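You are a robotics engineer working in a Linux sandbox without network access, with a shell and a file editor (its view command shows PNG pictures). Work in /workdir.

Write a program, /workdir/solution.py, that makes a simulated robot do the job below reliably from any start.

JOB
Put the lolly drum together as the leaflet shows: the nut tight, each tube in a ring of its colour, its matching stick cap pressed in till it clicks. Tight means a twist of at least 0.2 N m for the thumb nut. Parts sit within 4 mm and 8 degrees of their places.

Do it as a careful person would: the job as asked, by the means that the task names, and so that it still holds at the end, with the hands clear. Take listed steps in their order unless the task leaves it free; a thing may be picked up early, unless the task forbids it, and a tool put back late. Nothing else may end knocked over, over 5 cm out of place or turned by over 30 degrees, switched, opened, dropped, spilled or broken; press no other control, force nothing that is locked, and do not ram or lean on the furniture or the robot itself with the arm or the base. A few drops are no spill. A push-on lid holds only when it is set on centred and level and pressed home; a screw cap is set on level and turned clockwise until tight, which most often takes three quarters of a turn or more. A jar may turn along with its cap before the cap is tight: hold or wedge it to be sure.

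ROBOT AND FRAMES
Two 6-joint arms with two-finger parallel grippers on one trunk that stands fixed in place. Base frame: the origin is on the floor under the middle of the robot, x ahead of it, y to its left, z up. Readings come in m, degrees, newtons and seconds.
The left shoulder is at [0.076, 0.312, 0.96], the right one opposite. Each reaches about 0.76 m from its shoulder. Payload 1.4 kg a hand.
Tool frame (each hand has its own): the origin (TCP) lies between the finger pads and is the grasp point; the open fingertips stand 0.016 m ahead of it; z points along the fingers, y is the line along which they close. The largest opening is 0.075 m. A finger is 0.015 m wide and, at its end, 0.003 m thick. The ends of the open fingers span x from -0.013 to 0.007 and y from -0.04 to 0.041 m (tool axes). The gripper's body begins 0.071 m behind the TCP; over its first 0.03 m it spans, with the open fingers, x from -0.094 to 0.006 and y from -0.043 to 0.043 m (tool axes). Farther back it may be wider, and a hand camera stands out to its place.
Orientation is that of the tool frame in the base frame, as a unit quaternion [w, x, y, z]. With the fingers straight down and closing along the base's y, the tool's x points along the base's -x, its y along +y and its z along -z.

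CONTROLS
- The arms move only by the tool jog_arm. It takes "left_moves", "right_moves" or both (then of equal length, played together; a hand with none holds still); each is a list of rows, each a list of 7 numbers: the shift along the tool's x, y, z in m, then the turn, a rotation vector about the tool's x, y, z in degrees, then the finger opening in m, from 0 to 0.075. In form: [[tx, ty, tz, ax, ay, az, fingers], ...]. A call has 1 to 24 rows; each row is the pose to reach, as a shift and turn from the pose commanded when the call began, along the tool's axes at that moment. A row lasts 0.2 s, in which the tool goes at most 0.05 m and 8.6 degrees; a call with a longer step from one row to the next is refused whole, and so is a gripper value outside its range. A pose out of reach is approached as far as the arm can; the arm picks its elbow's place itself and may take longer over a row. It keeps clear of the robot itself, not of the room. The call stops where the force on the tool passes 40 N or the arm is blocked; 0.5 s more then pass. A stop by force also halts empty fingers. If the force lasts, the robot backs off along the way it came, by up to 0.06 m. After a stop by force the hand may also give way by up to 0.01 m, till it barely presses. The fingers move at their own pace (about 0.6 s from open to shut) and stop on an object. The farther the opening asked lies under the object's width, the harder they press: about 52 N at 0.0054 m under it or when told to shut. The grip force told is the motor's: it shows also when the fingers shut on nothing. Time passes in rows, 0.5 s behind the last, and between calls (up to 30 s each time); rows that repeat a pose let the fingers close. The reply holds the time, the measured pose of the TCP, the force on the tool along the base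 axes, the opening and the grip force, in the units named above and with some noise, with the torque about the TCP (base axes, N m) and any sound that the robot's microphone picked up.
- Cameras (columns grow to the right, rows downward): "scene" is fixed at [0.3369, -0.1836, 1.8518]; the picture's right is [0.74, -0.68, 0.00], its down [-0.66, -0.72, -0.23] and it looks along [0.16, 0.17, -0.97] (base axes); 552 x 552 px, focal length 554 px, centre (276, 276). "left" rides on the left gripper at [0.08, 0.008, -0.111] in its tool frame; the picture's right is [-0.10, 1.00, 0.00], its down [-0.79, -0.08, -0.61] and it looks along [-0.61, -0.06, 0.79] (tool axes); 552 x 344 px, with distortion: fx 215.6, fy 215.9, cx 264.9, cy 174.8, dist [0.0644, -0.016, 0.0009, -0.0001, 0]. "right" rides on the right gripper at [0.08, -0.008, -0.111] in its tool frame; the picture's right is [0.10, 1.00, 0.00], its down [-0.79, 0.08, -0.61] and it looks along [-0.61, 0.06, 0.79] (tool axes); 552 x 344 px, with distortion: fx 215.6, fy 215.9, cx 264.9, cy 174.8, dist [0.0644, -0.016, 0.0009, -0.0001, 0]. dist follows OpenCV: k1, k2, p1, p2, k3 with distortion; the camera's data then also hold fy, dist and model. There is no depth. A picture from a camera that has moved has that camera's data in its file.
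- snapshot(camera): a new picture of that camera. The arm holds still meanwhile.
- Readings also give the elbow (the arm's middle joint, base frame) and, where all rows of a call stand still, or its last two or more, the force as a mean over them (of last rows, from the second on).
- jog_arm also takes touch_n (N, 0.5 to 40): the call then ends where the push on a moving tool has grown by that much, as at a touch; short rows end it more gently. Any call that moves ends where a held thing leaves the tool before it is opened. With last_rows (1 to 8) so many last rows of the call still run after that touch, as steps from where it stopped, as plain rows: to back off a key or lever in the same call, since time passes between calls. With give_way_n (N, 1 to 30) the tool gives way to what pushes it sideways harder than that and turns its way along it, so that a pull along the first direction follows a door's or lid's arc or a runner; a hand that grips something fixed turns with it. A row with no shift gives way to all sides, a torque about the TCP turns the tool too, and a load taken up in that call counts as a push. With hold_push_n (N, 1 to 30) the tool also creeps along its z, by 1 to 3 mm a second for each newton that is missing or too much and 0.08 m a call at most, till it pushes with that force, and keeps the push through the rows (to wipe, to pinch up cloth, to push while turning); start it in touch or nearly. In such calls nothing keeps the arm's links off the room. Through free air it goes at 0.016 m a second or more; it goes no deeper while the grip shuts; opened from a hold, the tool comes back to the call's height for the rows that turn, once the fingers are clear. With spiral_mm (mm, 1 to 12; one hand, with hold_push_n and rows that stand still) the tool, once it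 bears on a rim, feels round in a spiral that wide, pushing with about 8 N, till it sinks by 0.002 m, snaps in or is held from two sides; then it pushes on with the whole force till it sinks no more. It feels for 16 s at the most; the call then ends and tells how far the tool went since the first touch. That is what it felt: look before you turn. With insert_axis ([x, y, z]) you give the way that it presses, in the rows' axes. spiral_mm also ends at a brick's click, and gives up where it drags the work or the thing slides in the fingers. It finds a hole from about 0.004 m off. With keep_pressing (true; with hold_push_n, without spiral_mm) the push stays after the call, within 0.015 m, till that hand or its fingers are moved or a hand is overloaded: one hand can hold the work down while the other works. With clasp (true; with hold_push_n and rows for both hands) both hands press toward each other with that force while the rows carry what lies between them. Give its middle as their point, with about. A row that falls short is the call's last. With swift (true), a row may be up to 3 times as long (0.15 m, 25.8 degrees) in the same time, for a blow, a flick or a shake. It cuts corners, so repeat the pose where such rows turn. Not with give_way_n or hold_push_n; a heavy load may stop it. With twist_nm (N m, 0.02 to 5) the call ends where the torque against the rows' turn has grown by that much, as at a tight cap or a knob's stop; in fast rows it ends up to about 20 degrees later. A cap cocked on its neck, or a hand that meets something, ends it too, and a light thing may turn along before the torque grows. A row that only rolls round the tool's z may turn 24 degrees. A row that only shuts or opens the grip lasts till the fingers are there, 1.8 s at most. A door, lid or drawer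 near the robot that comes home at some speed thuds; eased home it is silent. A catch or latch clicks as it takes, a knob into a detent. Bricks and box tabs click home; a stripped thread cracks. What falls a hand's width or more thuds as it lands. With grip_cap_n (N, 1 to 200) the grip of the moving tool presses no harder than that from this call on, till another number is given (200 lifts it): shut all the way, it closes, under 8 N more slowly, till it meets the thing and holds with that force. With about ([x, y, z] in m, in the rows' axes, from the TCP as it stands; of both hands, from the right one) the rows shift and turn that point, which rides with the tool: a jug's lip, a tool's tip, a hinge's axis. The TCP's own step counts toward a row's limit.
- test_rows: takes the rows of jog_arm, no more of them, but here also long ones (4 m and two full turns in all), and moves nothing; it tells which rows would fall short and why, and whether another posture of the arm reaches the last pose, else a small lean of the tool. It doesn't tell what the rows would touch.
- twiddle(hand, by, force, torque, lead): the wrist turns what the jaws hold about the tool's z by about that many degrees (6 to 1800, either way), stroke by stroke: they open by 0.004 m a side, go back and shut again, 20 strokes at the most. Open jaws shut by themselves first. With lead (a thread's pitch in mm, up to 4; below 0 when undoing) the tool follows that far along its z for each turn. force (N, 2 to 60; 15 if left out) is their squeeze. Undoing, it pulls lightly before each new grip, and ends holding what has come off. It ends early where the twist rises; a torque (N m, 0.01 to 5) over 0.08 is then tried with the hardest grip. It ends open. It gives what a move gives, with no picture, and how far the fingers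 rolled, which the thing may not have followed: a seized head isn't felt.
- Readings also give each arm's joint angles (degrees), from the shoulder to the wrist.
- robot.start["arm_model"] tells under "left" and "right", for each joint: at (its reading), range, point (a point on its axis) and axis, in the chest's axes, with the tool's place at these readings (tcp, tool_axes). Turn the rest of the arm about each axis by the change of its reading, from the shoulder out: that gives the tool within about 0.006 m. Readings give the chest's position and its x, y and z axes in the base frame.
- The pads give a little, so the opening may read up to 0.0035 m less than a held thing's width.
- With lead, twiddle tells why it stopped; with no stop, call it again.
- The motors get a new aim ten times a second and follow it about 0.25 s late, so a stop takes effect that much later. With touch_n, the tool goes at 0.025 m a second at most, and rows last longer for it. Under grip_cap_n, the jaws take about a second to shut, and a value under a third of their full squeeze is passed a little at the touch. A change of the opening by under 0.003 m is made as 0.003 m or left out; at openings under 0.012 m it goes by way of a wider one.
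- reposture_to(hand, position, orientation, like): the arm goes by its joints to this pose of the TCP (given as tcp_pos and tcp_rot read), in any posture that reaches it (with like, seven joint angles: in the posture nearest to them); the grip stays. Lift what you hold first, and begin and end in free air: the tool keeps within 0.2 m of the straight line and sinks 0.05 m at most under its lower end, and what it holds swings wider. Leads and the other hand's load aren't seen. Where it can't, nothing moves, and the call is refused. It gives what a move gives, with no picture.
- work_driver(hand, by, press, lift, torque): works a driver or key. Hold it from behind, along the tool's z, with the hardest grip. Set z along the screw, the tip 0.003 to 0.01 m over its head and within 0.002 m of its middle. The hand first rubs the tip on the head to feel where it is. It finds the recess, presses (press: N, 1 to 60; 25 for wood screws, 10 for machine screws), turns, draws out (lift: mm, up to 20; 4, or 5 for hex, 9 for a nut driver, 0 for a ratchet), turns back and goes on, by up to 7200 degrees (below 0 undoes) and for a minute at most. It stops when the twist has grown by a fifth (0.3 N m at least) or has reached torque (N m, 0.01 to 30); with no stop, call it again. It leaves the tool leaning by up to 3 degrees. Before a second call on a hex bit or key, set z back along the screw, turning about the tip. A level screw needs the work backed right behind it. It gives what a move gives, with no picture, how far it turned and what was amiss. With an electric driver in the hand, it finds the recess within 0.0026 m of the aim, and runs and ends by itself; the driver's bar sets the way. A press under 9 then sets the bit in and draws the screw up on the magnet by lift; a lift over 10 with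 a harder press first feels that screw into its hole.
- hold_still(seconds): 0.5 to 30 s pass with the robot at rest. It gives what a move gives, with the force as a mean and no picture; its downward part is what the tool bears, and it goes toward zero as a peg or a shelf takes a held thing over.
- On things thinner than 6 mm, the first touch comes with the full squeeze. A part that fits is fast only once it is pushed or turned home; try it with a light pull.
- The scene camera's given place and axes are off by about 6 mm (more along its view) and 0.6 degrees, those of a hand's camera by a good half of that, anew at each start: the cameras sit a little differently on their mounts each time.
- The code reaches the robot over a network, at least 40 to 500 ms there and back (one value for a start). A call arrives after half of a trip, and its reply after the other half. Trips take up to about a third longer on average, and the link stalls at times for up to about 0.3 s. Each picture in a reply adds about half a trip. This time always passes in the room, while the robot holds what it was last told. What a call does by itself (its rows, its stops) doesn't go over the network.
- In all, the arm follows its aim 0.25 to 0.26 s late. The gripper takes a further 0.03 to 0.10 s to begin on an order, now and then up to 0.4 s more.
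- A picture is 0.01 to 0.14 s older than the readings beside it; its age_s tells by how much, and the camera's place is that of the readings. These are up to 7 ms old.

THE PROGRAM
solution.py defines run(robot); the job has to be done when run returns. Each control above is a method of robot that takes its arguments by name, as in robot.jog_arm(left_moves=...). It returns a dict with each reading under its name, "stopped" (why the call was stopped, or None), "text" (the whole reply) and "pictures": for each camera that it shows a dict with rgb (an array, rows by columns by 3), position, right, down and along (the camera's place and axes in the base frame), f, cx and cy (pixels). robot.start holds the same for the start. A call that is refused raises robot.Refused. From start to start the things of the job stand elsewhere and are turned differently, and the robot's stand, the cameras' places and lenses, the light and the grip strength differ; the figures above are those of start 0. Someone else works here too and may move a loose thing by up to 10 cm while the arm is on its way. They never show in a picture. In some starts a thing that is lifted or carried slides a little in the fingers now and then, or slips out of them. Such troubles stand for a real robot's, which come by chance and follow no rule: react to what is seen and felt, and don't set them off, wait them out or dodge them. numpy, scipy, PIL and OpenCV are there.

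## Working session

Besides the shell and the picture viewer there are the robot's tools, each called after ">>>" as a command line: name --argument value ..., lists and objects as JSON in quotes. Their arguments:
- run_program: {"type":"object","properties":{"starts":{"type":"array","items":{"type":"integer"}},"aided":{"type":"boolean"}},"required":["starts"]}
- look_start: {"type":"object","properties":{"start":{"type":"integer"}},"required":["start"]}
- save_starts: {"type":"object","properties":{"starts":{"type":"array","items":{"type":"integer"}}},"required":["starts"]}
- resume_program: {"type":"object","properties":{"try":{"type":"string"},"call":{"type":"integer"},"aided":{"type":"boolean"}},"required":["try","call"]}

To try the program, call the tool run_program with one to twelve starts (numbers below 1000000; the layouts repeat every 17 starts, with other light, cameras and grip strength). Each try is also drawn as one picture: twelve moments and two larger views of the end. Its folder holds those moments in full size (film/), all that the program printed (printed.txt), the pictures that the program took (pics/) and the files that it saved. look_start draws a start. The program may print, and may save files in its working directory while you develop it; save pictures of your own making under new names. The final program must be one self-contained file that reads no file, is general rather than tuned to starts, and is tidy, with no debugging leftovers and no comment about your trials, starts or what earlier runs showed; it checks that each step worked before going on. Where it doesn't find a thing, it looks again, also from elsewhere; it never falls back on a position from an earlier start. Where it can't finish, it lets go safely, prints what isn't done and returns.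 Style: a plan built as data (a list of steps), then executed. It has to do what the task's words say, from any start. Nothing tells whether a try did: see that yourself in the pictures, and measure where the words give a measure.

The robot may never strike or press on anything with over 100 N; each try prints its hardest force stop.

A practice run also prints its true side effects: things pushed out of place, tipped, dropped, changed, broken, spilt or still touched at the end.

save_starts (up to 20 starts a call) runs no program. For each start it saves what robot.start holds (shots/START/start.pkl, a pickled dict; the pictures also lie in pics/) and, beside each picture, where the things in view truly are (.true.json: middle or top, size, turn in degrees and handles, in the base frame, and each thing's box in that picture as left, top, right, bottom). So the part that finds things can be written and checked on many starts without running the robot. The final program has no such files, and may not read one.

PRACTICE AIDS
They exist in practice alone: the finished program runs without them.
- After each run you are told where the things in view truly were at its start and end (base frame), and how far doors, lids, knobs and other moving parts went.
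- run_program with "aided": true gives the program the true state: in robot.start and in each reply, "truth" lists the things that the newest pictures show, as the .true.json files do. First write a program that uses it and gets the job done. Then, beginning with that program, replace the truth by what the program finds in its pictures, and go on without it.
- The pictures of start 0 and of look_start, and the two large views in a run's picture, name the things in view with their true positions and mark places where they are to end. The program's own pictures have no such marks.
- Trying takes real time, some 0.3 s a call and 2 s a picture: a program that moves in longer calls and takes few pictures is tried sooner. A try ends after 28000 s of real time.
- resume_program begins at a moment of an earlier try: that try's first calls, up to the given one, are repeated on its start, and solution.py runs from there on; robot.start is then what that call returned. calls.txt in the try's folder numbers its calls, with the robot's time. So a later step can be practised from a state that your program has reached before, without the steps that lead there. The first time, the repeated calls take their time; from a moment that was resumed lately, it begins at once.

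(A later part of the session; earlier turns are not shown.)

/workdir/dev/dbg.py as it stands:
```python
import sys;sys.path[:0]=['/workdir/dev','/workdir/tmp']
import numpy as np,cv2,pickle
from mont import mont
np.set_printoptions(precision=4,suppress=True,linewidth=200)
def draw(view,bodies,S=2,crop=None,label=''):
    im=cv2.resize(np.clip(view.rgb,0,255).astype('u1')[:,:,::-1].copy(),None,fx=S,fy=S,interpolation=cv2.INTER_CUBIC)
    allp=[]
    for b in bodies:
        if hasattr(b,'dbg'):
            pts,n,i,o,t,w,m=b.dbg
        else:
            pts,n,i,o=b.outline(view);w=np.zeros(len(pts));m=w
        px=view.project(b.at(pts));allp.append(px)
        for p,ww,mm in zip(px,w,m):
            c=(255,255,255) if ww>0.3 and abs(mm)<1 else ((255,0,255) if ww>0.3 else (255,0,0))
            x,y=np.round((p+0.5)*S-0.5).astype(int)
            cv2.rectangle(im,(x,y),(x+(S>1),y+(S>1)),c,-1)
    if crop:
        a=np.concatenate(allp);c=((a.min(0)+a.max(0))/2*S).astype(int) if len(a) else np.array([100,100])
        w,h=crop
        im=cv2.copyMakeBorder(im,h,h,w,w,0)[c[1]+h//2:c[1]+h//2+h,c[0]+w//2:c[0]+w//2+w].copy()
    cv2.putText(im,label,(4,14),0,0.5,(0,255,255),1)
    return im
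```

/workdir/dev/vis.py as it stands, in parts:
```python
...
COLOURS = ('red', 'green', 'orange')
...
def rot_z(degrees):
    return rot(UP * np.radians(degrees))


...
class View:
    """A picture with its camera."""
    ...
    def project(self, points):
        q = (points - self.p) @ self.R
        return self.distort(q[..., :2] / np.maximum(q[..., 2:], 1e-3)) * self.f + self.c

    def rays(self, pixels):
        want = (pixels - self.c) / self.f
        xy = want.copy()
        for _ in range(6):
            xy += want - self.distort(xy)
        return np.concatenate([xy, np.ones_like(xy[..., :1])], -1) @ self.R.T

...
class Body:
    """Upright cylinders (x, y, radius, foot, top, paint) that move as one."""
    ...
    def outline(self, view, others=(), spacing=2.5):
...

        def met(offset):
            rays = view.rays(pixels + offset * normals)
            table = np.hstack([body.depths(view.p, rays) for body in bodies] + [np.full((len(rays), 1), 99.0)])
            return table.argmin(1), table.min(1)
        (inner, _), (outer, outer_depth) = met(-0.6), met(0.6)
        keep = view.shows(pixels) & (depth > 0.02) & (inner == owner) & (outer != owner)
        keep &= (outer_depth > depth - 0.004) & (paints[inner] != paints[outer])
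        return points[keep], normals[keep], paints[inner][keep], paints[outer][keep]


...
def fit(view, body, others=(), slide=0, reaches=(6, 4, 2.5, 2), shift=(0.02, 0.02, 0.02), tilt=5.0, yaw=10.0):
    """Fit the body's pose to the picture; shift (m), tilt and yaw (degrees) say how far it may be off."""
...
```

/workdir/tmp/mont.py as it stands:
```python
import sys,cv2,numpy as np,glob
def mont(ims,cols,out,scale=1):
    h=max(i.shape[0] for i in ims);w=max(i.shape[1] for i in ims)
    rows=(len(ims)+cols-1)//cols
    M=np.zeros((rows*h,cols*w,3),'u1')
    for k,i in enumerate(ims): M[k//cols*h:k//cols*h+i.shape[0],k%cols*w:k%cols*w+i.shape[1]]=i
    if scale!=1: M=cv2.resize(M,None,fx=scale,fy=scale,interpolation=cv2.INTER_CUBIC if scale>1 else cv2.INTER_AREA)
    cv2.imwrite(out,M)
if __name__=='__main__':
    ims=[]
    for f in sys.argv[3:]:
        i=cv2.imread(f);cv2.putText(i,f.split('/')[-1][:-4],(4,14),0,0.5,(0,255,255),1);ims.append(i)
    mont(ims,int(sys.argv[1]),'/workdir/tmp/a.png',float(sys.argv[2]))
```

View /workdir/tmp/a.png

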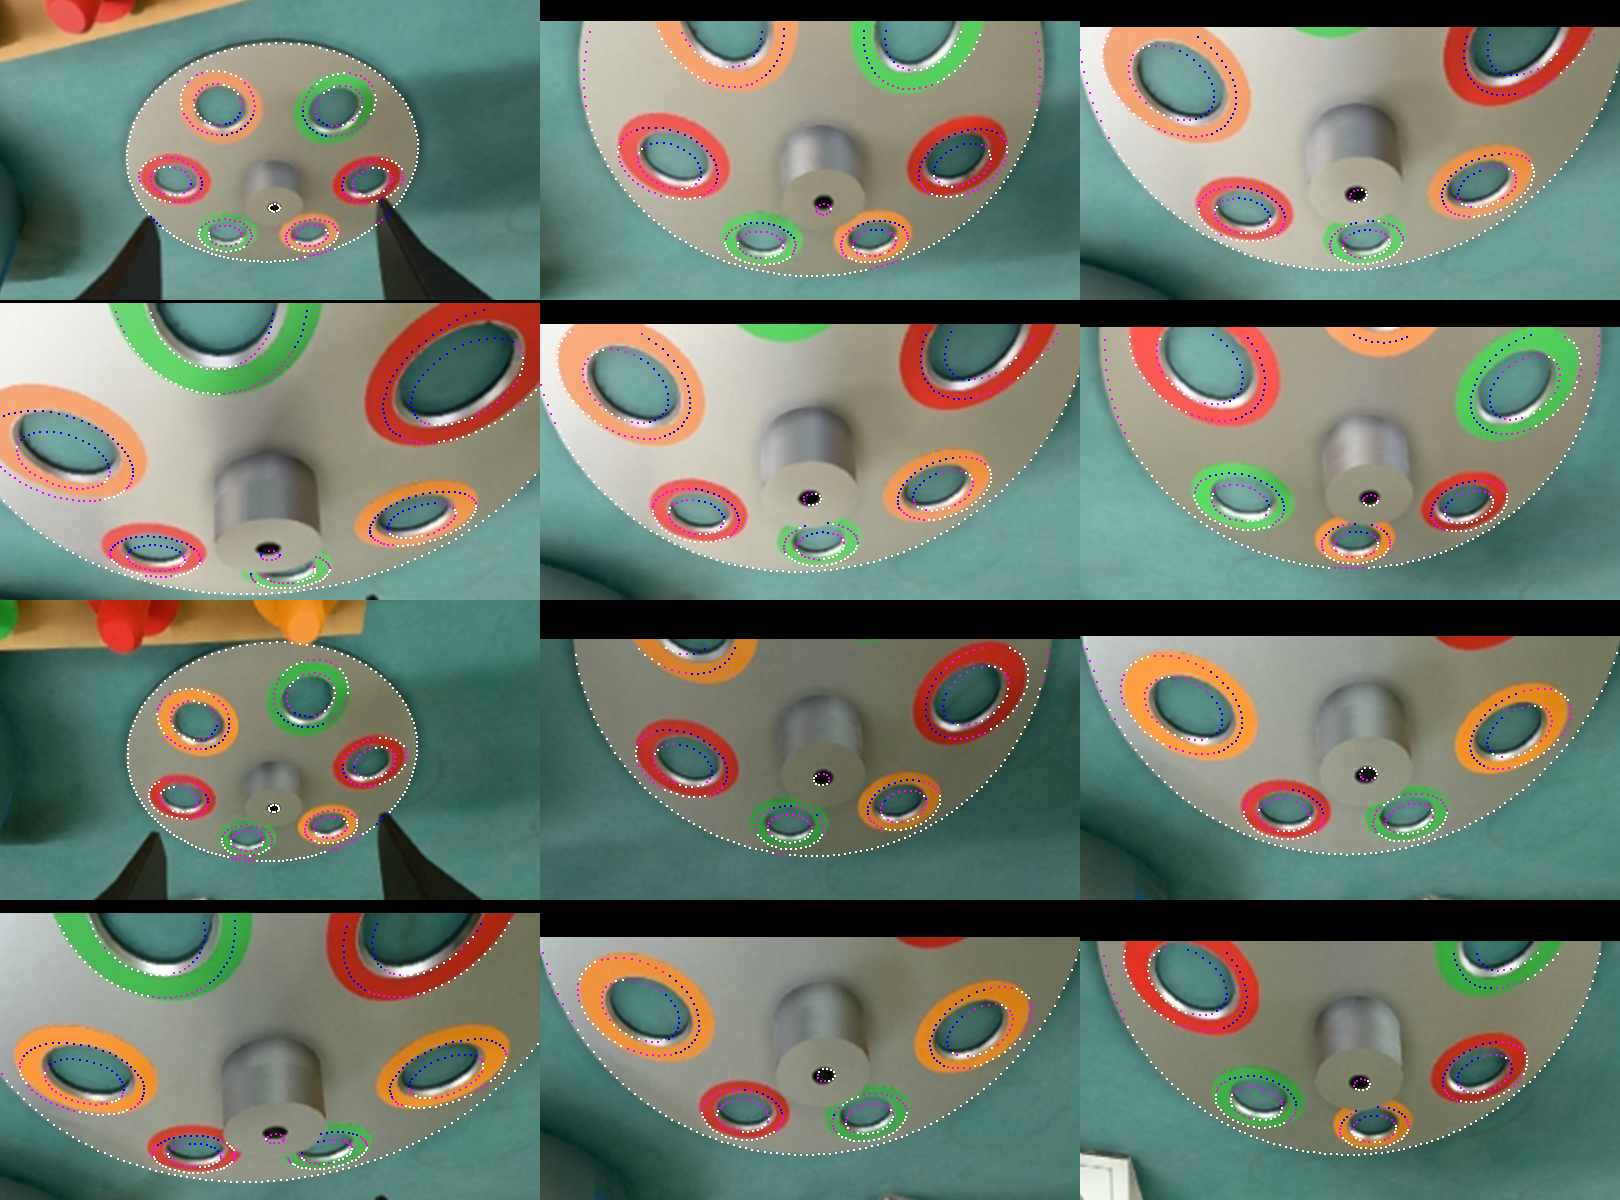

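```bash
cd /workdir; python3 - <<'EOF'
s=open('dev/vis.py').read()
s=s.replace("        return points[keep], normals[keep], paints[inner][keep]","        self.owner = owner[keep]\n        return points[keep], normals[keep], paints[inner][keep]")
open('dev/vis.py','w').write(s)
EOF
cat >> dev/dbg.py <<'EOF'
def calib(make,dims,free,items,fit,rounds=((8,6,4),(6,4),(4,2.5),(2.5,2),(2,2)),prior=0.01,**kw):
    """items: list of (view,body[,others]); joint fit of dims + poses"""
    from scipy.spatial.transform import Rotation
    for reaches in rounds:
        A=np.eye(len(free))/prior**2;g=np.zeros(len(free))
        for it in items:
            v,b=it[:2];o=it[2] if len(it)>2 else ()
            b.pieces=make(**dims);fit(v,b,o,reaches=reaches,**kw)
            if b.seen<8: continue
            pts,n,i,o_,t,w,m=b.dbg;own=b.owner
            P=np.array([p[:5] for p in b.pieces])[own]
            u=(pts[:,:2]-P[:,:2])/P[:,2:3];fr=(pts[:,2]-P[:,3])/(P[:,4]-P[:,3])
            def across(d,dp=np.zeros(6)):
                Q=np.array([p[:5] for p in make(**d)])[own]
                X=np.c_[Q[:,:2]+u*Q[:,2:3],Q[:,3]+fr*(Q[:,4]-Q[:,3])]
                return np.sum(v.project(b.p+dp[:3]+X@(Rotation.from_rotvec(dp[3:]).as_matrix()@b.R).T)*n,1)
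            a0=across(dims);m=t-a0
            Jd=np.stack([(across({**dims,k:dims[k]+1e-5})-a0)/1e-5 for k in free],1)
            Jp=np.stack([(across(dims,e)-a0)/1e-5 for e in 1e-5*np.eye(6)],1)
            w=w/(1+(m/(reaches[-1]/1.5))**2)**2
            sh=kw.get('shift',(.02,)*3);ti=kw.get('tilt',5)
            Hp=Jp.T@(Jp*w[:,None])+np.diag(1/np.array([*sh,*np.radians([ti,ti,10])])**2);X=Jd.T@(Jp*w[:,None])
            A+=Jd.T@(Jd*w[:,None])-X@np.linalg.solve(Hp,X.T);g+=Jd.T@(w*m)-X@np.linalg.solve(Hp,Jp.T@(w*m))
        st=np.linalg.solve(A,g)
        for k,s in zip(free,st): dims[k]+=s
    print({k:round(dims[k]*1e3,2) for k in dims},'sd',(np.sqrt(np.diag(np.linalg.inv(A)))*1e3).round(2))
    return dims
EOF
cat > tmp/v1.py <<'EOF'
import sys;sys.path[:0]=['/workdir/dev']
from dbg import *
from vis import *
def plate(P,ro,ri,t,hub,R,top,bore):
    L=[(0,0,R,t-1e-5,t,'steel'),(0,0,hub,t,top,'hub'),(0,0,bore,top,top+1e-4,'bore')]
    for k in range(6):
        a=np.radians(60*k);x,y=P*np.cos(a),P*np.sin(a)
        L+=[(x,y,ro,t,t+1e-4,COLOURS[k%3]),(x,y,ri,t,t+2e-4,'hole')]
    return L
dims=dict(P=0.067,ro=0.023,ri=0.015,t=0.004,hub=0.018,R=0.097,top=0.028,bore=0.0035)
items=[];tr=[]
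for run in ('005_start0','005_start10'):
    log=pickle.load(open(f'runs/{run}/log.pkl','rb'))
    for k in range(5,11):
        r=log[k];v=View(r['pictures']['left']);T=[x for x in r['truth'] if 'plate' in x['name']][0]
        b=Body(plate(**dims),[*T['centre'][:2],0.72],rot_z(T['yaw']));tr.append((b.p.copy(),b.R,r['read']))
        fit(v,b,slide=30,reaches=(10,8,6));items.append((v,b))
calib(plate,dims,['P','ro','ri','hub','top','bore'],items,fit)
ims=[]
for (v,b),(p0,R0,rd) in zip(items,tr):
    dR=b.R@R0.T;tcp=np.array(rd['left_tcp_pos']);true_tcp=p0+dR.T@(tcp-b.p)
    print(((b.p-p0)*1e3).round(1),np.degrees(Rotation.from_matrix(dR.T).as_rotvec()).round(1),'tcp err',((true_tcp-tcp)*1e3).round(1),'sup %.2f err %.2f'%(b.support,b.error),b.seen)
    ims.append(draw(v,[b],2,(540,300)))
mont(ims[1:4]+ims[6:9],3,'tmp/a.png')
EOF
python3 tmp/v1.py
```

```text
{'P': np.float64(65.96), 'ro': np.float64(23.48), 'ri': np.float64(15.32), 't': 4.0, 'hub': np.float64(19.08), 'R': 97.0, 'top': np.float64(28.01), 'bore': np.float64(4.28)} sd [0.03 0.02 0.02 0.04 0.07 0.09]
[ 8.6 -0.4 12.3] [ 0.7  3.2 -0.6] tcp err [-1.2 -0.1 -6.3] sup 0.90 err 0.24 563
[ 7.3 -1.9 12.4] [ 1.1  3.3 -0.4] tcp err [ -0.5  -0.  -10.3] sup 0.92 err 0.22 566
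[ 4.8  3.5 11.3] [ 0.8  3.  -0.6] tcp err [  0.7  -4.8 -10.3] sup 0.94 err 0.23 553
[ 2.6  4.  10.6] [ 0.9  2.9 -0.5] tcp err [  0.6  -4.8 -10. ] sup 0.97 err 0.26 783
[ 5.3  3.  12.2] [ 0.8  3.  -0.6] tcp err [  0.1  -4.2 -11.2] sup 0.93 err 0.24 568
[ 8.1 -4.1 10.3] [ 1.2  3.5 -0.5] tcp err [-1.2  1.9 -8.8] sup 0.94 err 0.23 561
[-1.4 -0.4 -4.6] [ 0.2 -0.7  0.2] tcp err [-0.3 -0.5  3.4] sup 0.90 err 0.24 554
[-0.1 -0.4 -4. ] [ 0.2 -0.6  0.2] tcp err [-1.4 -0.3  3.6] sup 0.93 err 0.22 481
[-0.4  0.8 -2.4] [ 0.6 -0.5  0. ] tcp err [-0.7 -2.   2.4] sup 0.95 err 0.19 502
[ 0.3  1.  -2.2] [ 0.7 -0.5  0.1] tcp err [-1.  -1.9  2.2] sup 0.95 err 0.22 685
[-0.2  0.4 -1.7] [ 0.6 -0.5 -0. ] tcp err [-0.7 -1.6  1.6] sup 0.96 err 0.20 508
[-0.6  0.6 -3.9] [ 0.1 -0.7  0.1] tcp err [-0.9 -1.   3.6] sup 0.96 err 0.23 498
```

View /workdir/tmp/a.png

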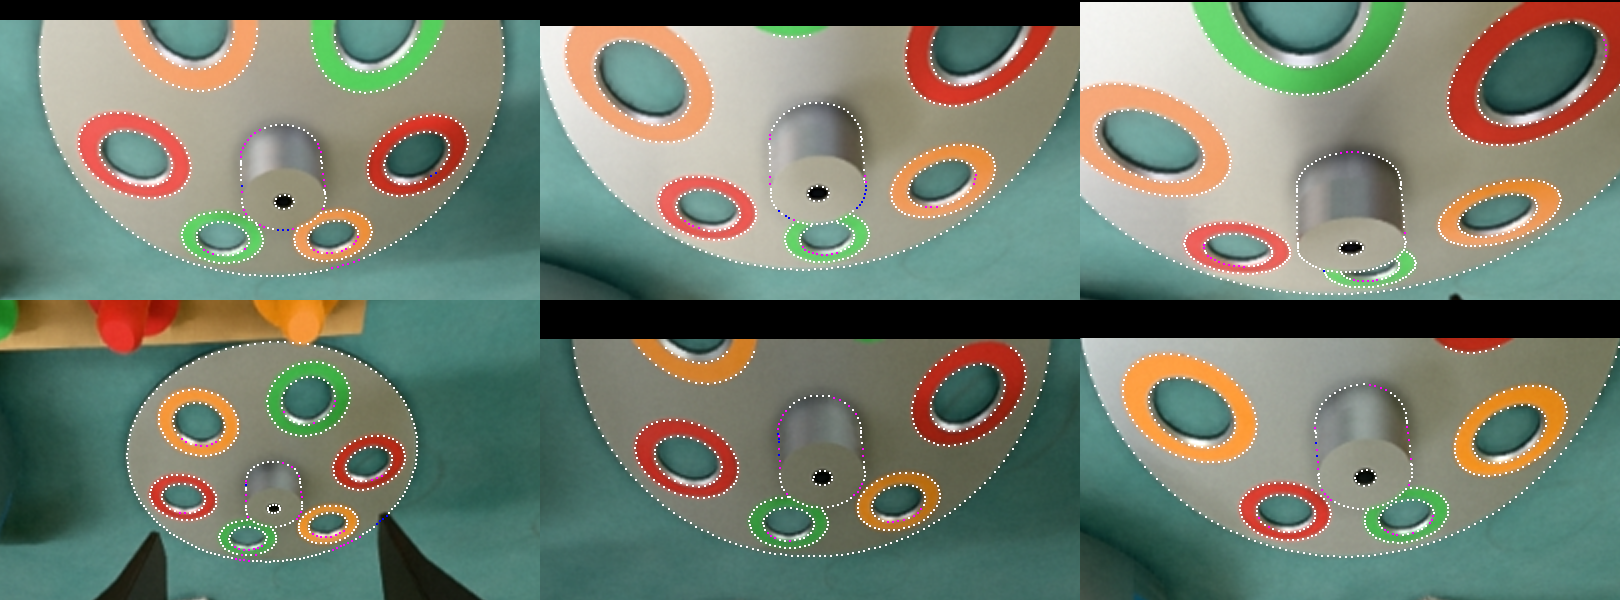

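```bash
cd /workdir
cat > tmp/v2.py <<'EOF'
import sys;sys.path[:0]=['/workdir/dev']
from dbg import *
from vis import *
TC=['red','orange','green','green','orange','red']
def tubes(px,py,rc,zc,rb,bore,top,zh):
    L=[]
    for k in range(6):
        x,y=(k%3-1)*px,(0.5-k//3)*py
        L+=[(x,y,rc,zc,top,TC[k]),(x,y,rb,zh,zc,'tube'),(x,y,bore,top,top+1e-4,'bore')]
    return L
CC=['orange','red','green','orange','green','red']
def caps(px,py,rf,z0,z1,rh,top):
    L=[]
    for k in range(6):
        x,y=(k%3-1)*px,(0.5-k//3)*py
        L+=[(x,y,rf,z0,z1,CC[k]),(x,y,rh,z1,top,CC[k])]
    return L
def drum(R,Ri,H,rp,zp,rs,zs,top,lip):
    return [(0,0,R,H-lip,H,'shiny'),(0,0,Ri,H,H+1e-4,'inside'),(0,0,rp,H+2e-4,zp,'post'),(0,0,rs,zs,top,'stud')]
def nut(r,h,bore): return [(0,0,r,0,h,'dark')]
cfg={'tubes':(tubes,dict(px=.064,py=.064,rc=.016,zc=.078,rb=.012,bore=.010,top=.1,zh=.04),['rc','zc','rb','bore','zh'],range(17,22),'lolly tube'),
'caps':(caps,dict(px=.054,py=.056,rf=.0155,z0=.061,z1=.065,rh=.006,top=.093),['rf','z0','z1','rh'],range(0,5),'stick cap'),
'drum':(drum,dict(R=.095,Ri=.088,H=.095,rp=.014,zp=.096,rs=.003,zs=.12,top=.134,lip=.004),['Ri','H','rs','lip'],[11,12,13,14,22,23,24],'lolly drum'),
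'nut':(nut,dict(r=.015,h=.012,bore=.003),['h'],[15,16],'nut')}
ims=[];out=[]
for name in sys.argv[1:]:
    make,dims,free,idx,key=cfg[name];items=[];tr=[]
    for run in ('005_start0','005_start10'):
        log=pickle.load(open(f'runs/{run}/log.pkl','rb'))
        for k in idx:
            r=log[k];side=r['cmd'][0];v=View(r['pictures'][side]);T=[x for x in pickle.load(open('shots/%s/start.pkl'%run[9:],'rb')).get('truth',__import__('json').load(open('shots/%s/pics/000_scene.true.json'%run[9:]))['things']) if key in x['name']]
            b=Body(make(**dims),[*np.mean([t['centre'][:2] for t in T],0),0.72],rot_z(T[0]['yaw']));tr.append((b.p.copy(),b.R,r['read'],side))
            fit(v,b,slide=30,reaches=(10,8,6),tilt=5 if name!='nut' else 2);items.append((v,b))
    calib(make,dims,free,items,fit,tilt=5 if name!='nut' else 2)
    for j,((v,b),(p0,R0,rd,side)) in enumerate(zip(items,tr)):
        dR=b.R@R0.T;tcp=np.array(rd[side+'_tcp_pos']);true_tcp=p0+dR.T@(tcp-b.p)
        print(side[0],np.degrees(Rotation.from_matrix(dR.T).as_rotvec()).round(1),'tcp err',((true_tcp-tcp)*1e3).round(1),'sup %.2f err %.2f'%(b.support,b.error),b.seen)
        if j in(1,2,len(items)-3): ims.append(draw(v,[b],2,(540,300)))
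mont(ims,3,'tmp/a.png')
EOF
python3 tmp/v2.py tubes caps drum nut
```

```text
{'px': 64.0, 'py': 64.0, 'rc': np.float64(16.96), 'zc': np.float64(79.36), 'rb': np.float64(13.02), 'bore': np.float64(10.15), 'top': 100.0, 'zh': np.float64(40.83)} sd [0.01 0.04 0.02 0.02 0.08]
r [-1.2  1.9  0.1] tcp err [-0.4 -4.3 -5.6] sup 0.86 err 0.40 547
r [-1.3  2.3 -0.2] tcp err [ 1.2 -3.6 -8.9] sup 0.82 err 0.48 712
r [-1.7  2.4  0.1] tcp err [ 0.3 -1.1 -8.2] sup 0.80 err 0.48 645
r [-1.1  2.   0. ] tcp err [ 2.1 -4.6 -6.9] sup 0.83 err 0.43 669
r [-1.2  2.5  0. ] tcp err [  2.1  -0.7 -10.9] sup 0.73 err 0.43 674
r [-1.3  2.1 -1.1] tcp err [-0.3 -5.3 -0.1] sup 0.87 err 0.37 539
r [-1.2  2.6 -1.3] tcp err [-0.8 -4.6 -3.8] sup 0.82 err 0.43 711
r [-1.2  2.8 -1.1] tcp err [ 0.7 -2.  -3. ] sup 0.87 err 0.43 663
r [-1.1  2.2 -1.2] tcp err [-1.2 -5.6 -2. ] sup 0.88 err 0.43 688
r [-0.7  2.9 -1.3] tcp err [ 0.2 -2.8 -6.3] sup 0.77 err 0.41 693
{'px': 54.0, 'py': 56.0, 'rf': np.float64(15.51), 'z0': np.float64(65.21), 'z1': np.float64(66.86), 'rh': np.float64(6.33), 'top': 93.0} sd [0.02 0.1  0.1  0.03]
l [ 0.9  3.1 -1.4] tcp err [-0.5  2.6 -1.1] sup 0.94 err 0.34 325
l [ 1.2  3.1 -1. ] tcp err [ 0.8  2.5 -5.7] sup 0.86 err 0.39 365
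l [ 1.6  3.1 -1.3] tcp err [ 1.7 -1.  -5.4] sup 0.85 err 0.41 314
l [ 1.3  3.2 -1.1] tcp err [ 0.3  3.4 -5.4] sup 0.84 err 0.40 380
l [ 1.6  2.7 -1.5] tcp err [ 1.1 -0.5 -2.8] sup 0.89 err 0.38 309
l [ 0.2 -0.3 -0.4] tcp err [1.6 0.3 5.3] sup 0.95 err 0.28 318
l [ 0.3 -0.4 -0.4] tcp err [-0.2  0.   5.9] sup 0.91 err 0.41 370
l [ 0.8 -0.5 -0.6] tcp err [-0.5 -1.5  5.8] sup 0.95 err 0.38 341
l [ 0.1 -0.8 -0.5] tcp err [-0.6 -0.8  6.5] sup 0.86 err 0.40 349
l [ 1.2 -0.6 -0.7] tcp err [ 0.2 -1.5  5.2] sup 0.94 err 0.35 318
{'R': 95.0, 'Ri': np.float64(88.66), 'H': np.float64(92.91), 'rp': 14.0, 'zp': 96.0, 'rs': np.float64(2.15), 'zs': 120.0, 'top': 134.0, 'lip': np.float64(0.41)} sd [ 0.06  0.1   0.08 10.  ]
l [2.2 2.9 2.7] tcp err [  4.3  -0.2 -11.1] sup 0.68 err 0.36 259
l [2.2 3.3 5.3] tcp err [  6.1   3.3 -13.4] sup 0.52 err 0.41 161
l [2.4 2.5 1.6] tcp err [  2.9  -3.4 -13. ] sup 0.57 err 0.36 185
l [2.8 2.9 1.1] tcp err [  6.1   7.2 -11.6] sup 0.50 err 0.36 162
r [-2.1  2.2 -1.5] tcp err [  5.1  -0.9 -13. ] sup 0.44 err 0.37 164
r [-2.7  2.1 -0.5] tcp err [  4.1  -1.4 -14.2] sup 0.34 err 0.39 122
r [-1.9  2.5 -0.4] tcp err [  2.7   5.6 -14.9] sup 0.25 err 0.38 91
l [ 0.3 -0.5  1.9] tcp err [ 4.3 -5.3  0.3] sup 0.58 err 0.33 221
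l [-0.2 -0.5 -0.1] tcp err [1.6 0.4 2.1] sup 0.51 err 0.45 149
l [0.5 0.1 0.4] tcp err [ 2.3 -1.3  2.3] sup 0.38 err 0.33 119
l [-1.  -0.   4.1] tcp err [ 4.1 -0.4  2.1] sup 0.24 err 0.54 74
r [-2.6  1.5  2.3] tcp err [10.9 -9.2 -7.7] sup 0.37 err 0.30 137
r [-2.2  2.1 -0.7] tcp err [ 8.1 -5.7 -9.4] sup 0.27 err 0.44 92
r [-2.   3.1 -0.6] tcp err [  6.5   0.7 -10.3] sup 0.20 err 0.42 72
{'r': 15.0, 'h': np.float64(8.96), 'bore': 3.0} sd [0.36]
l [ 2.1  1.4 -0.2] tcp err [  1.9  11.3 -13.1] sup 1.00 err 0.22 60
l [ 4.3  3.7 -1.5] tcp err [  4.    9.5 -14.9] sup 0.92 err 0.25 65
l [-0.1 -1.4 -0.9] tcp err [-1.3  2.1 -2.3] sup 1.00 err 0.18 58
l [1.4 1.6 0.3] tcp err [ 0.5  1.5 -2.5] sup 0.94 err 0.34 64
```

View /workdir/tmp/a.png

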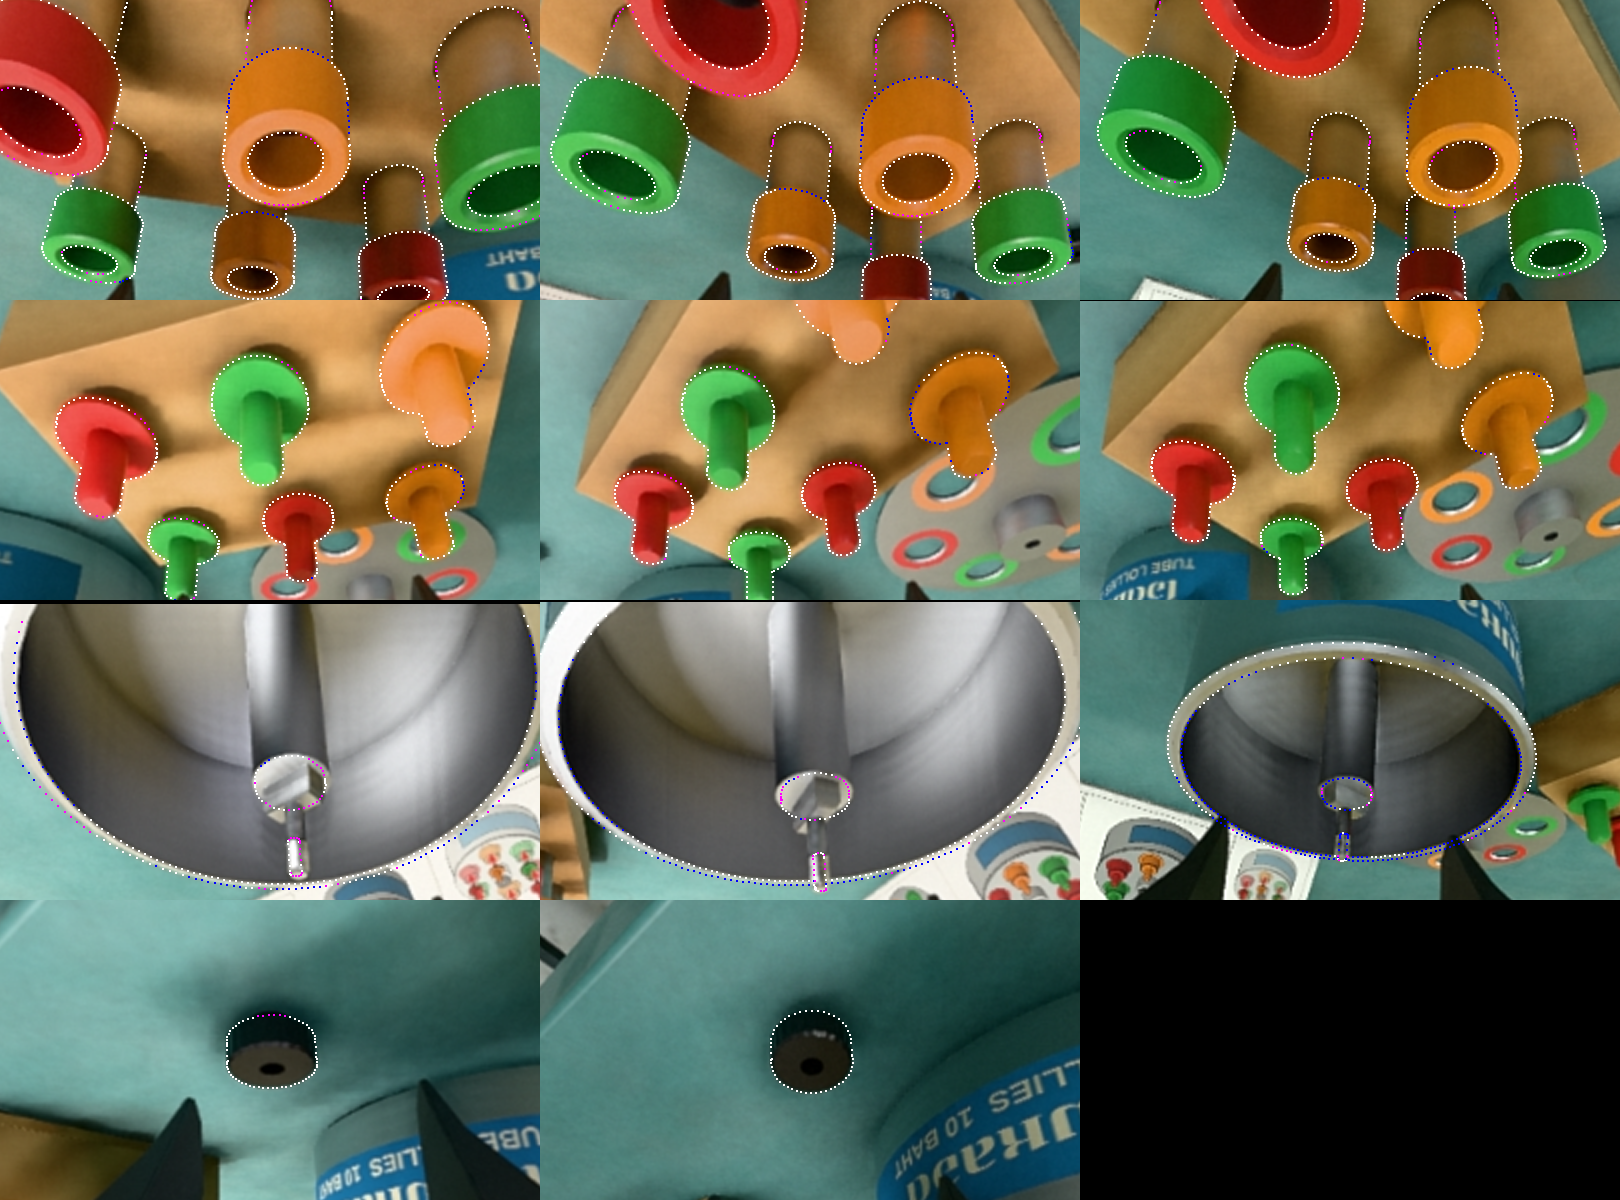

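```bash
cd /workdir
python3 - <<'EOF'
import sys;sys.path[:0]=['/workdir/dev']
from dbg import *
from vis import *
import json
ims=[]
def tool(side,s):
    d=pickle.load(open(f'shots/{s}/start.pkl','rb'));v=View(d['pictures'][side]);q=d[side+'_tcp_rot'];R=Rotation.from_quat([*q[1:],q[0]]).as_matrix()
    return v,np.array(d[side+'_tcp_pos']),R
for s in range(4):
    for side in('left','right'):
        v,p,R=tool(side,s);print(side,(R.T@(v.p-p)*1e3).round(1),(R.T@v.R).round(3).T.tolist())
for side,s in (('left',0),('left',2),('right',1)):
    v,p,R=tool(side,s)
    im=cv2.resize(np.clip(v.rgb*1.5,0,255).astype('u1')[:,:,::-1].copy(),None,fx=3,fy=3,interpolation=cv2.INTER_CUBIC)
    for y in(-.0375,.0375):
        for x,z in((.007,.016),(-.013,.016),(0,0),(.007,0),(.007,-.03),(.006,-.071),(-.094,-.071)):
            a=v.project(p+R@[x,y,z]);cv2.circle(im,tuple(((a+.5)*3).astype(int)),3,(0,0,255),-1)
    ims.append(im[400:900,250:1400])
log=pickle.load(open(f'runs/005_start10/log.pkl','rb'))
for k,(y,x) in((11,(0,180)),(22,(0,170))):
    i=log[k]['pictures'][log[k]['cmd'][0]]['rgb'][y:y+166,x:x+191,::-1];ims.append(cv2.resize(i,None,fx=3,fy=3,interpolation=cv2.INTER_CUBIC))
ims=ims[:2]+[np.hstack(ims[3:])]
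mont(ims,1,'tmp/a.png')
EOF
```

```text
left [  81.6    7.8 -110.9] [[-0.098, 0.995, -0.0], [-0.788, -0.078, -0.611], [-0.608, -0.059, 0.792]]
right [  80.5   -7.9 -111.6] [[0.097, 0.995, -0.0], [-0.789, 0.076, -0.61], [-0.607, 0.059, 0.793]]
left [  81.5    8.3 -110.9] [[-0.097, 0.995, 0.0], [-0.787, -0.077, -0.612], [-0.609, -0.06, 0.791]]
right [  80.6   -7.2 -111.6] [[0.098, 0.995, 0.001], [-0.787, 0.079, -0.611], [-0.609, 0.059, 0.791]]
left [  81.3    6.6 -110.9] [[-0.097, 0.995, -0.002], [-0.786, -0.078, -0.613], [-0.61, -0.058, 0.79]]
right [  80.9   -8.2 -111.4] [[0.099, 0.995, -0.0], [-0.786, 0.078, -0.613], [-0.61, 0.061, 0.79]]
left [  81.     7.  -110.9] [[-0.098, 0.995, 0.001], [-0.787, -0.077, -0.613], [-0.61, -0.06, 0.79]]
right [  80.6   -7.7 -111.1] [[0.096, 0.995, 0.001], [-0.788, 0.077, -0.611], [-0.608, 0.058, 0.791]]
```

View /workdir/tmp/a.png

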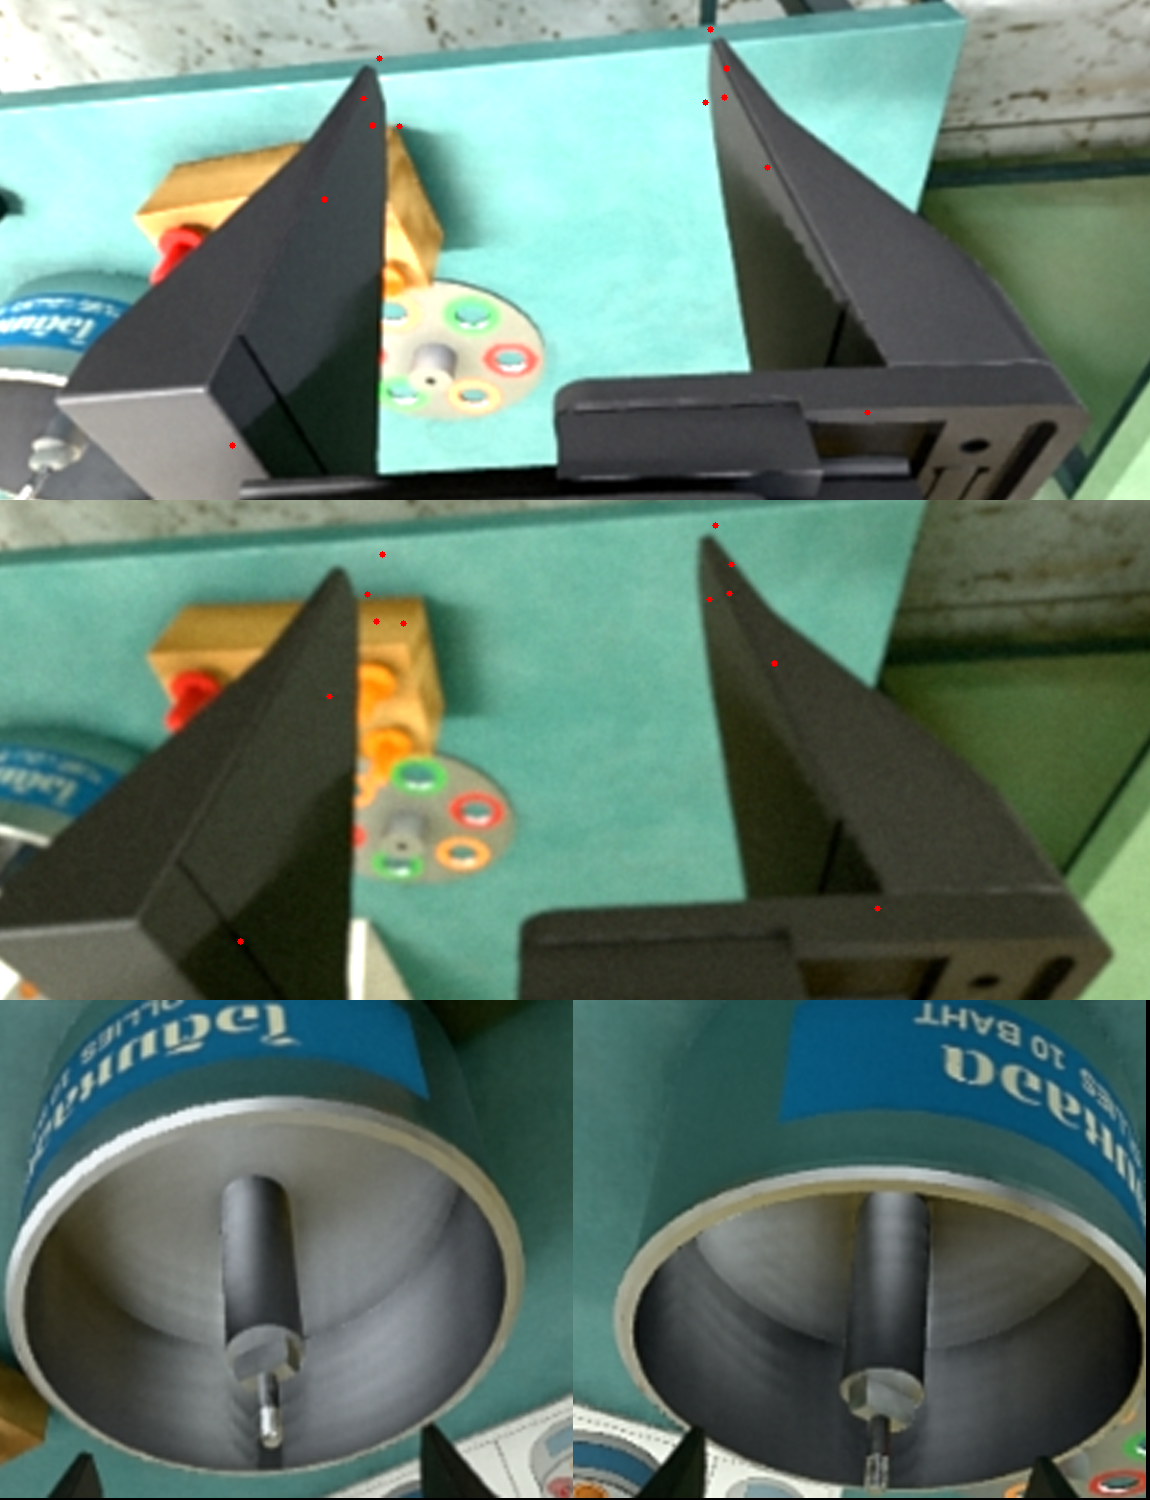

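```bash
cd /workdir; cat > tmp/f1.py <<'EOF'
import sys;sys.path[:0]=['/workdir/dev']
from dbg import *
from vis import *
from scipy.optimize import least_squares
def toolview(pic,side):
    v=View(pic);sg=1 if side=='left' else -1
    v.p=np.array([0.0808,0.0077*sg,-0.1112]);M=np.array([[-0.0975*sg,0.995,0],[-0.7875,-0.0775*sg,-0.6115],[-0.6088,-0.0595*sg,0.7912]]).T
    u,_,vt=np.linalg.svd(M);v.R=u@vt
    return v
log=pickle.load(open(f'runs/005_start10/log.pkl','rb'))
v=toolview(log[10]['pictures']['left'],'left')
val=cv2.resize(v.maps['bright'],None,fx=4,fy=4,interpolation=cv2.INTER_CUBIC)
m=(val<0.33).astype('u1');m[:4*130]=0
cs,_=cv2.findContours(m,cv2.RETR_EXTERNAL,cv2.CHAIN_APPROX_NONE);c=max(cs,key=len)[:,0]
c=(c+.5)/4-.5
tips=[]
for sg in(-1,1):
    cc=c[((c[:,0]-265)*sg>0)&(c[:,1]<215)&(abs(c[:,0]-265)<150)];top=cc[cc[:,1]<cc[:,1].min()+.3].mean(0);tips.append(top)
print(tips)
r=least_squares(lambda d:(v.project(np.array([[.003,-.0387,.0155],[.003,.0387,.0155]])-d)-tips).ravel(),np.zeros(3));print(r.x,r.fun)
v.p=v.p+r.x
for sg,top in zip((-1,1),tips):
    cc=c[((c[:,0]-265)*sg>0)&(c[:,1]<215)&(abs(c[:,0]-265)<150)]
    for dv in(0.6,2,4,7,11,16,22,30,40,50):
        row=cc[abs(cc[:,1]-top[1]-dv)<0.2];a=row[np.argmin(row[:,0]*sg)];b=row[np.argmax(row[:,0]*sg)]
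        d=v.rays(a);A=v.p+d*(sg*.0375-v.p[1])/d[1]
        d=v.rays(b);B=v.p+d*(0.006-v.p[0])/d[0]
        print(sg,dv,(A*1e3).round(1),(B*1e3).round(1))
EOF
python3 tmp/f1.py
```

```text
[array([153.0208, 129.6667]), array([414.125 , 139.0179])]
[-0.0463 -0.0088  0.0673] [  1.3495  16.9035  -1.5176 -15.5687]
-1 0.6 [  7.5 -37.5  17.4] [  6.  -40.4  21.1]
-1 2 [  7.1 -37.5  17.2] [  6.  -39.9  19.9]
-1 4 [  6.2 -37.5  17.7] [  6.  -39.1  18.4]
-1 7 [  5.6 -37.5  17. ] [  6.  -37.9  16.2]
-1 11 [  4.3 -37.5  16.7] [  6.  -36.5  13.5]
-1 16 [  3.  -37.5  15.9] [  6.  -34.7  10.3]
-1 22 [-26.5 -37.5  59.9] [  6.  -32.8   6.8]
-1 30 [-32.  -37.5  60.1] [  6.  -34.5   3.1]
-1 40 [-37.5 -37.5  57.7] [  6.  -32.5  -1.4]
-1 50 [-40.8 -37.5  52.6] [  6.  -30.6  -5.5]
1 0.6 [ 0.  37.5 11.6] [ 6.  30.9  1.9]
1 2 [-57.8  37.5 114.9] [ 6.  29.9  1.5]
1 4 [-62.2  37.5 119.7] [ 6.  28.3  0.9]
1 7 [-64.7  37.5 118.9] [ 6. 26. -0.]
1 11 [-69.4  37.5 119.6] [ 6.  22.8 -1.3]
1 16 [-73.6  37.5 118.4] [ 6.  19.  -2.7]
1 22 [-77.7  37.5 115. ] [ 6.  24.9 -6. ]
1 30 [-83.   37.5 110.2] [ 6.  18.4 -7.9]
1 40 [-88.7  37.5 103.3] [  6.   15.6 -10.9]
1 50 [-93.7  37.5  95.8] [  6.   16.9 -14. ]
```

```bash
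cd /workdir; sed -i "s/v=toolview(log\[10\]\['pictures'\]\['left'\],'left')/v=toolview(log[6]['pictures']['left'],'left')/; s/m=(val<0.33).astype('u1');m\[:4\*130\]=0/m=(val<0.24).astype('u1');m[:4*138]=0;m[:,:4*120]=0;m[:,4*410:]=0;cv2.imwrite('tmp\/a.png',np.hstack([m[::4,::4]*255,(v.maps['bright']*255).astype('u1')]))/" tmp/f1.py; python3 tmp/f1.py
```

```text
[array([207.5   , 151.4167]), array([323.125 , 141.2019])]
[-0.0045 -0.0005  0.0011] [-0.0127 -0.1552  0.0134  0.1501]
-1 0.6 [  2.1 -37.5  15.7] [  6.  -38.    9.5]
-1 2 [  1.2 -37.5  15.4] [  6.  -38.3   8. ]
-1 4 [ -0.6 -37.5  15.7] [  6.  -38.8   5.7]
-1 7 [ -3.2 -37.5  15.9] [  6.  -39.3   2.4]
-1 11 [ -6.3 -37.5  15.5] [  6.  -40.   -1.9]
-1 16 [ -8.9 -37.5  13.1] [  6.  -41.   -6.9]
-1 22 [-11.5 -37.5   9.6] [  6.  -41.9 -12.6]
-1 30 [-15.4 -37.5   5.6] [  6.  -44.5 -19.3]
-1 40 [-20.1 -37.5   0.5] [  6.  -47.5 -27. ]
-1 50 [-23.6 -37.5  -5.7] [  6.  -50.5 -33.9]
1 0.6 [ 2.7 37.5 15.9] [ 6.  38.4  9.5]
1 2 [ 0.6 37.5 17.6] [ 6.  38.9  7.5]
1 4 [-1.3 37.5 17.9] [ 6.  39.3  5. ]
1 7 [-3.1 37.5 17.3] [ 6.  39.9  1.4]
1 11 [-6.2 37.5 17.2] [ 6.  40.8 -3.2]
1 16 [-9.7 37.5 16.2] [ 6.  41.9 -8.6]
1 22 [-12.9  37.5  13.5] [  6.   43.  -14.6]
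1 30 [-18.1  37.5  11.1] [  6.   45.9 -22.1]
1 40 [-21.   37.5   3.7] [  6.   49.1 -30.4]
1 50 [-24.9  37.5  -2.1] [  6.   52.3 -37.7]
```

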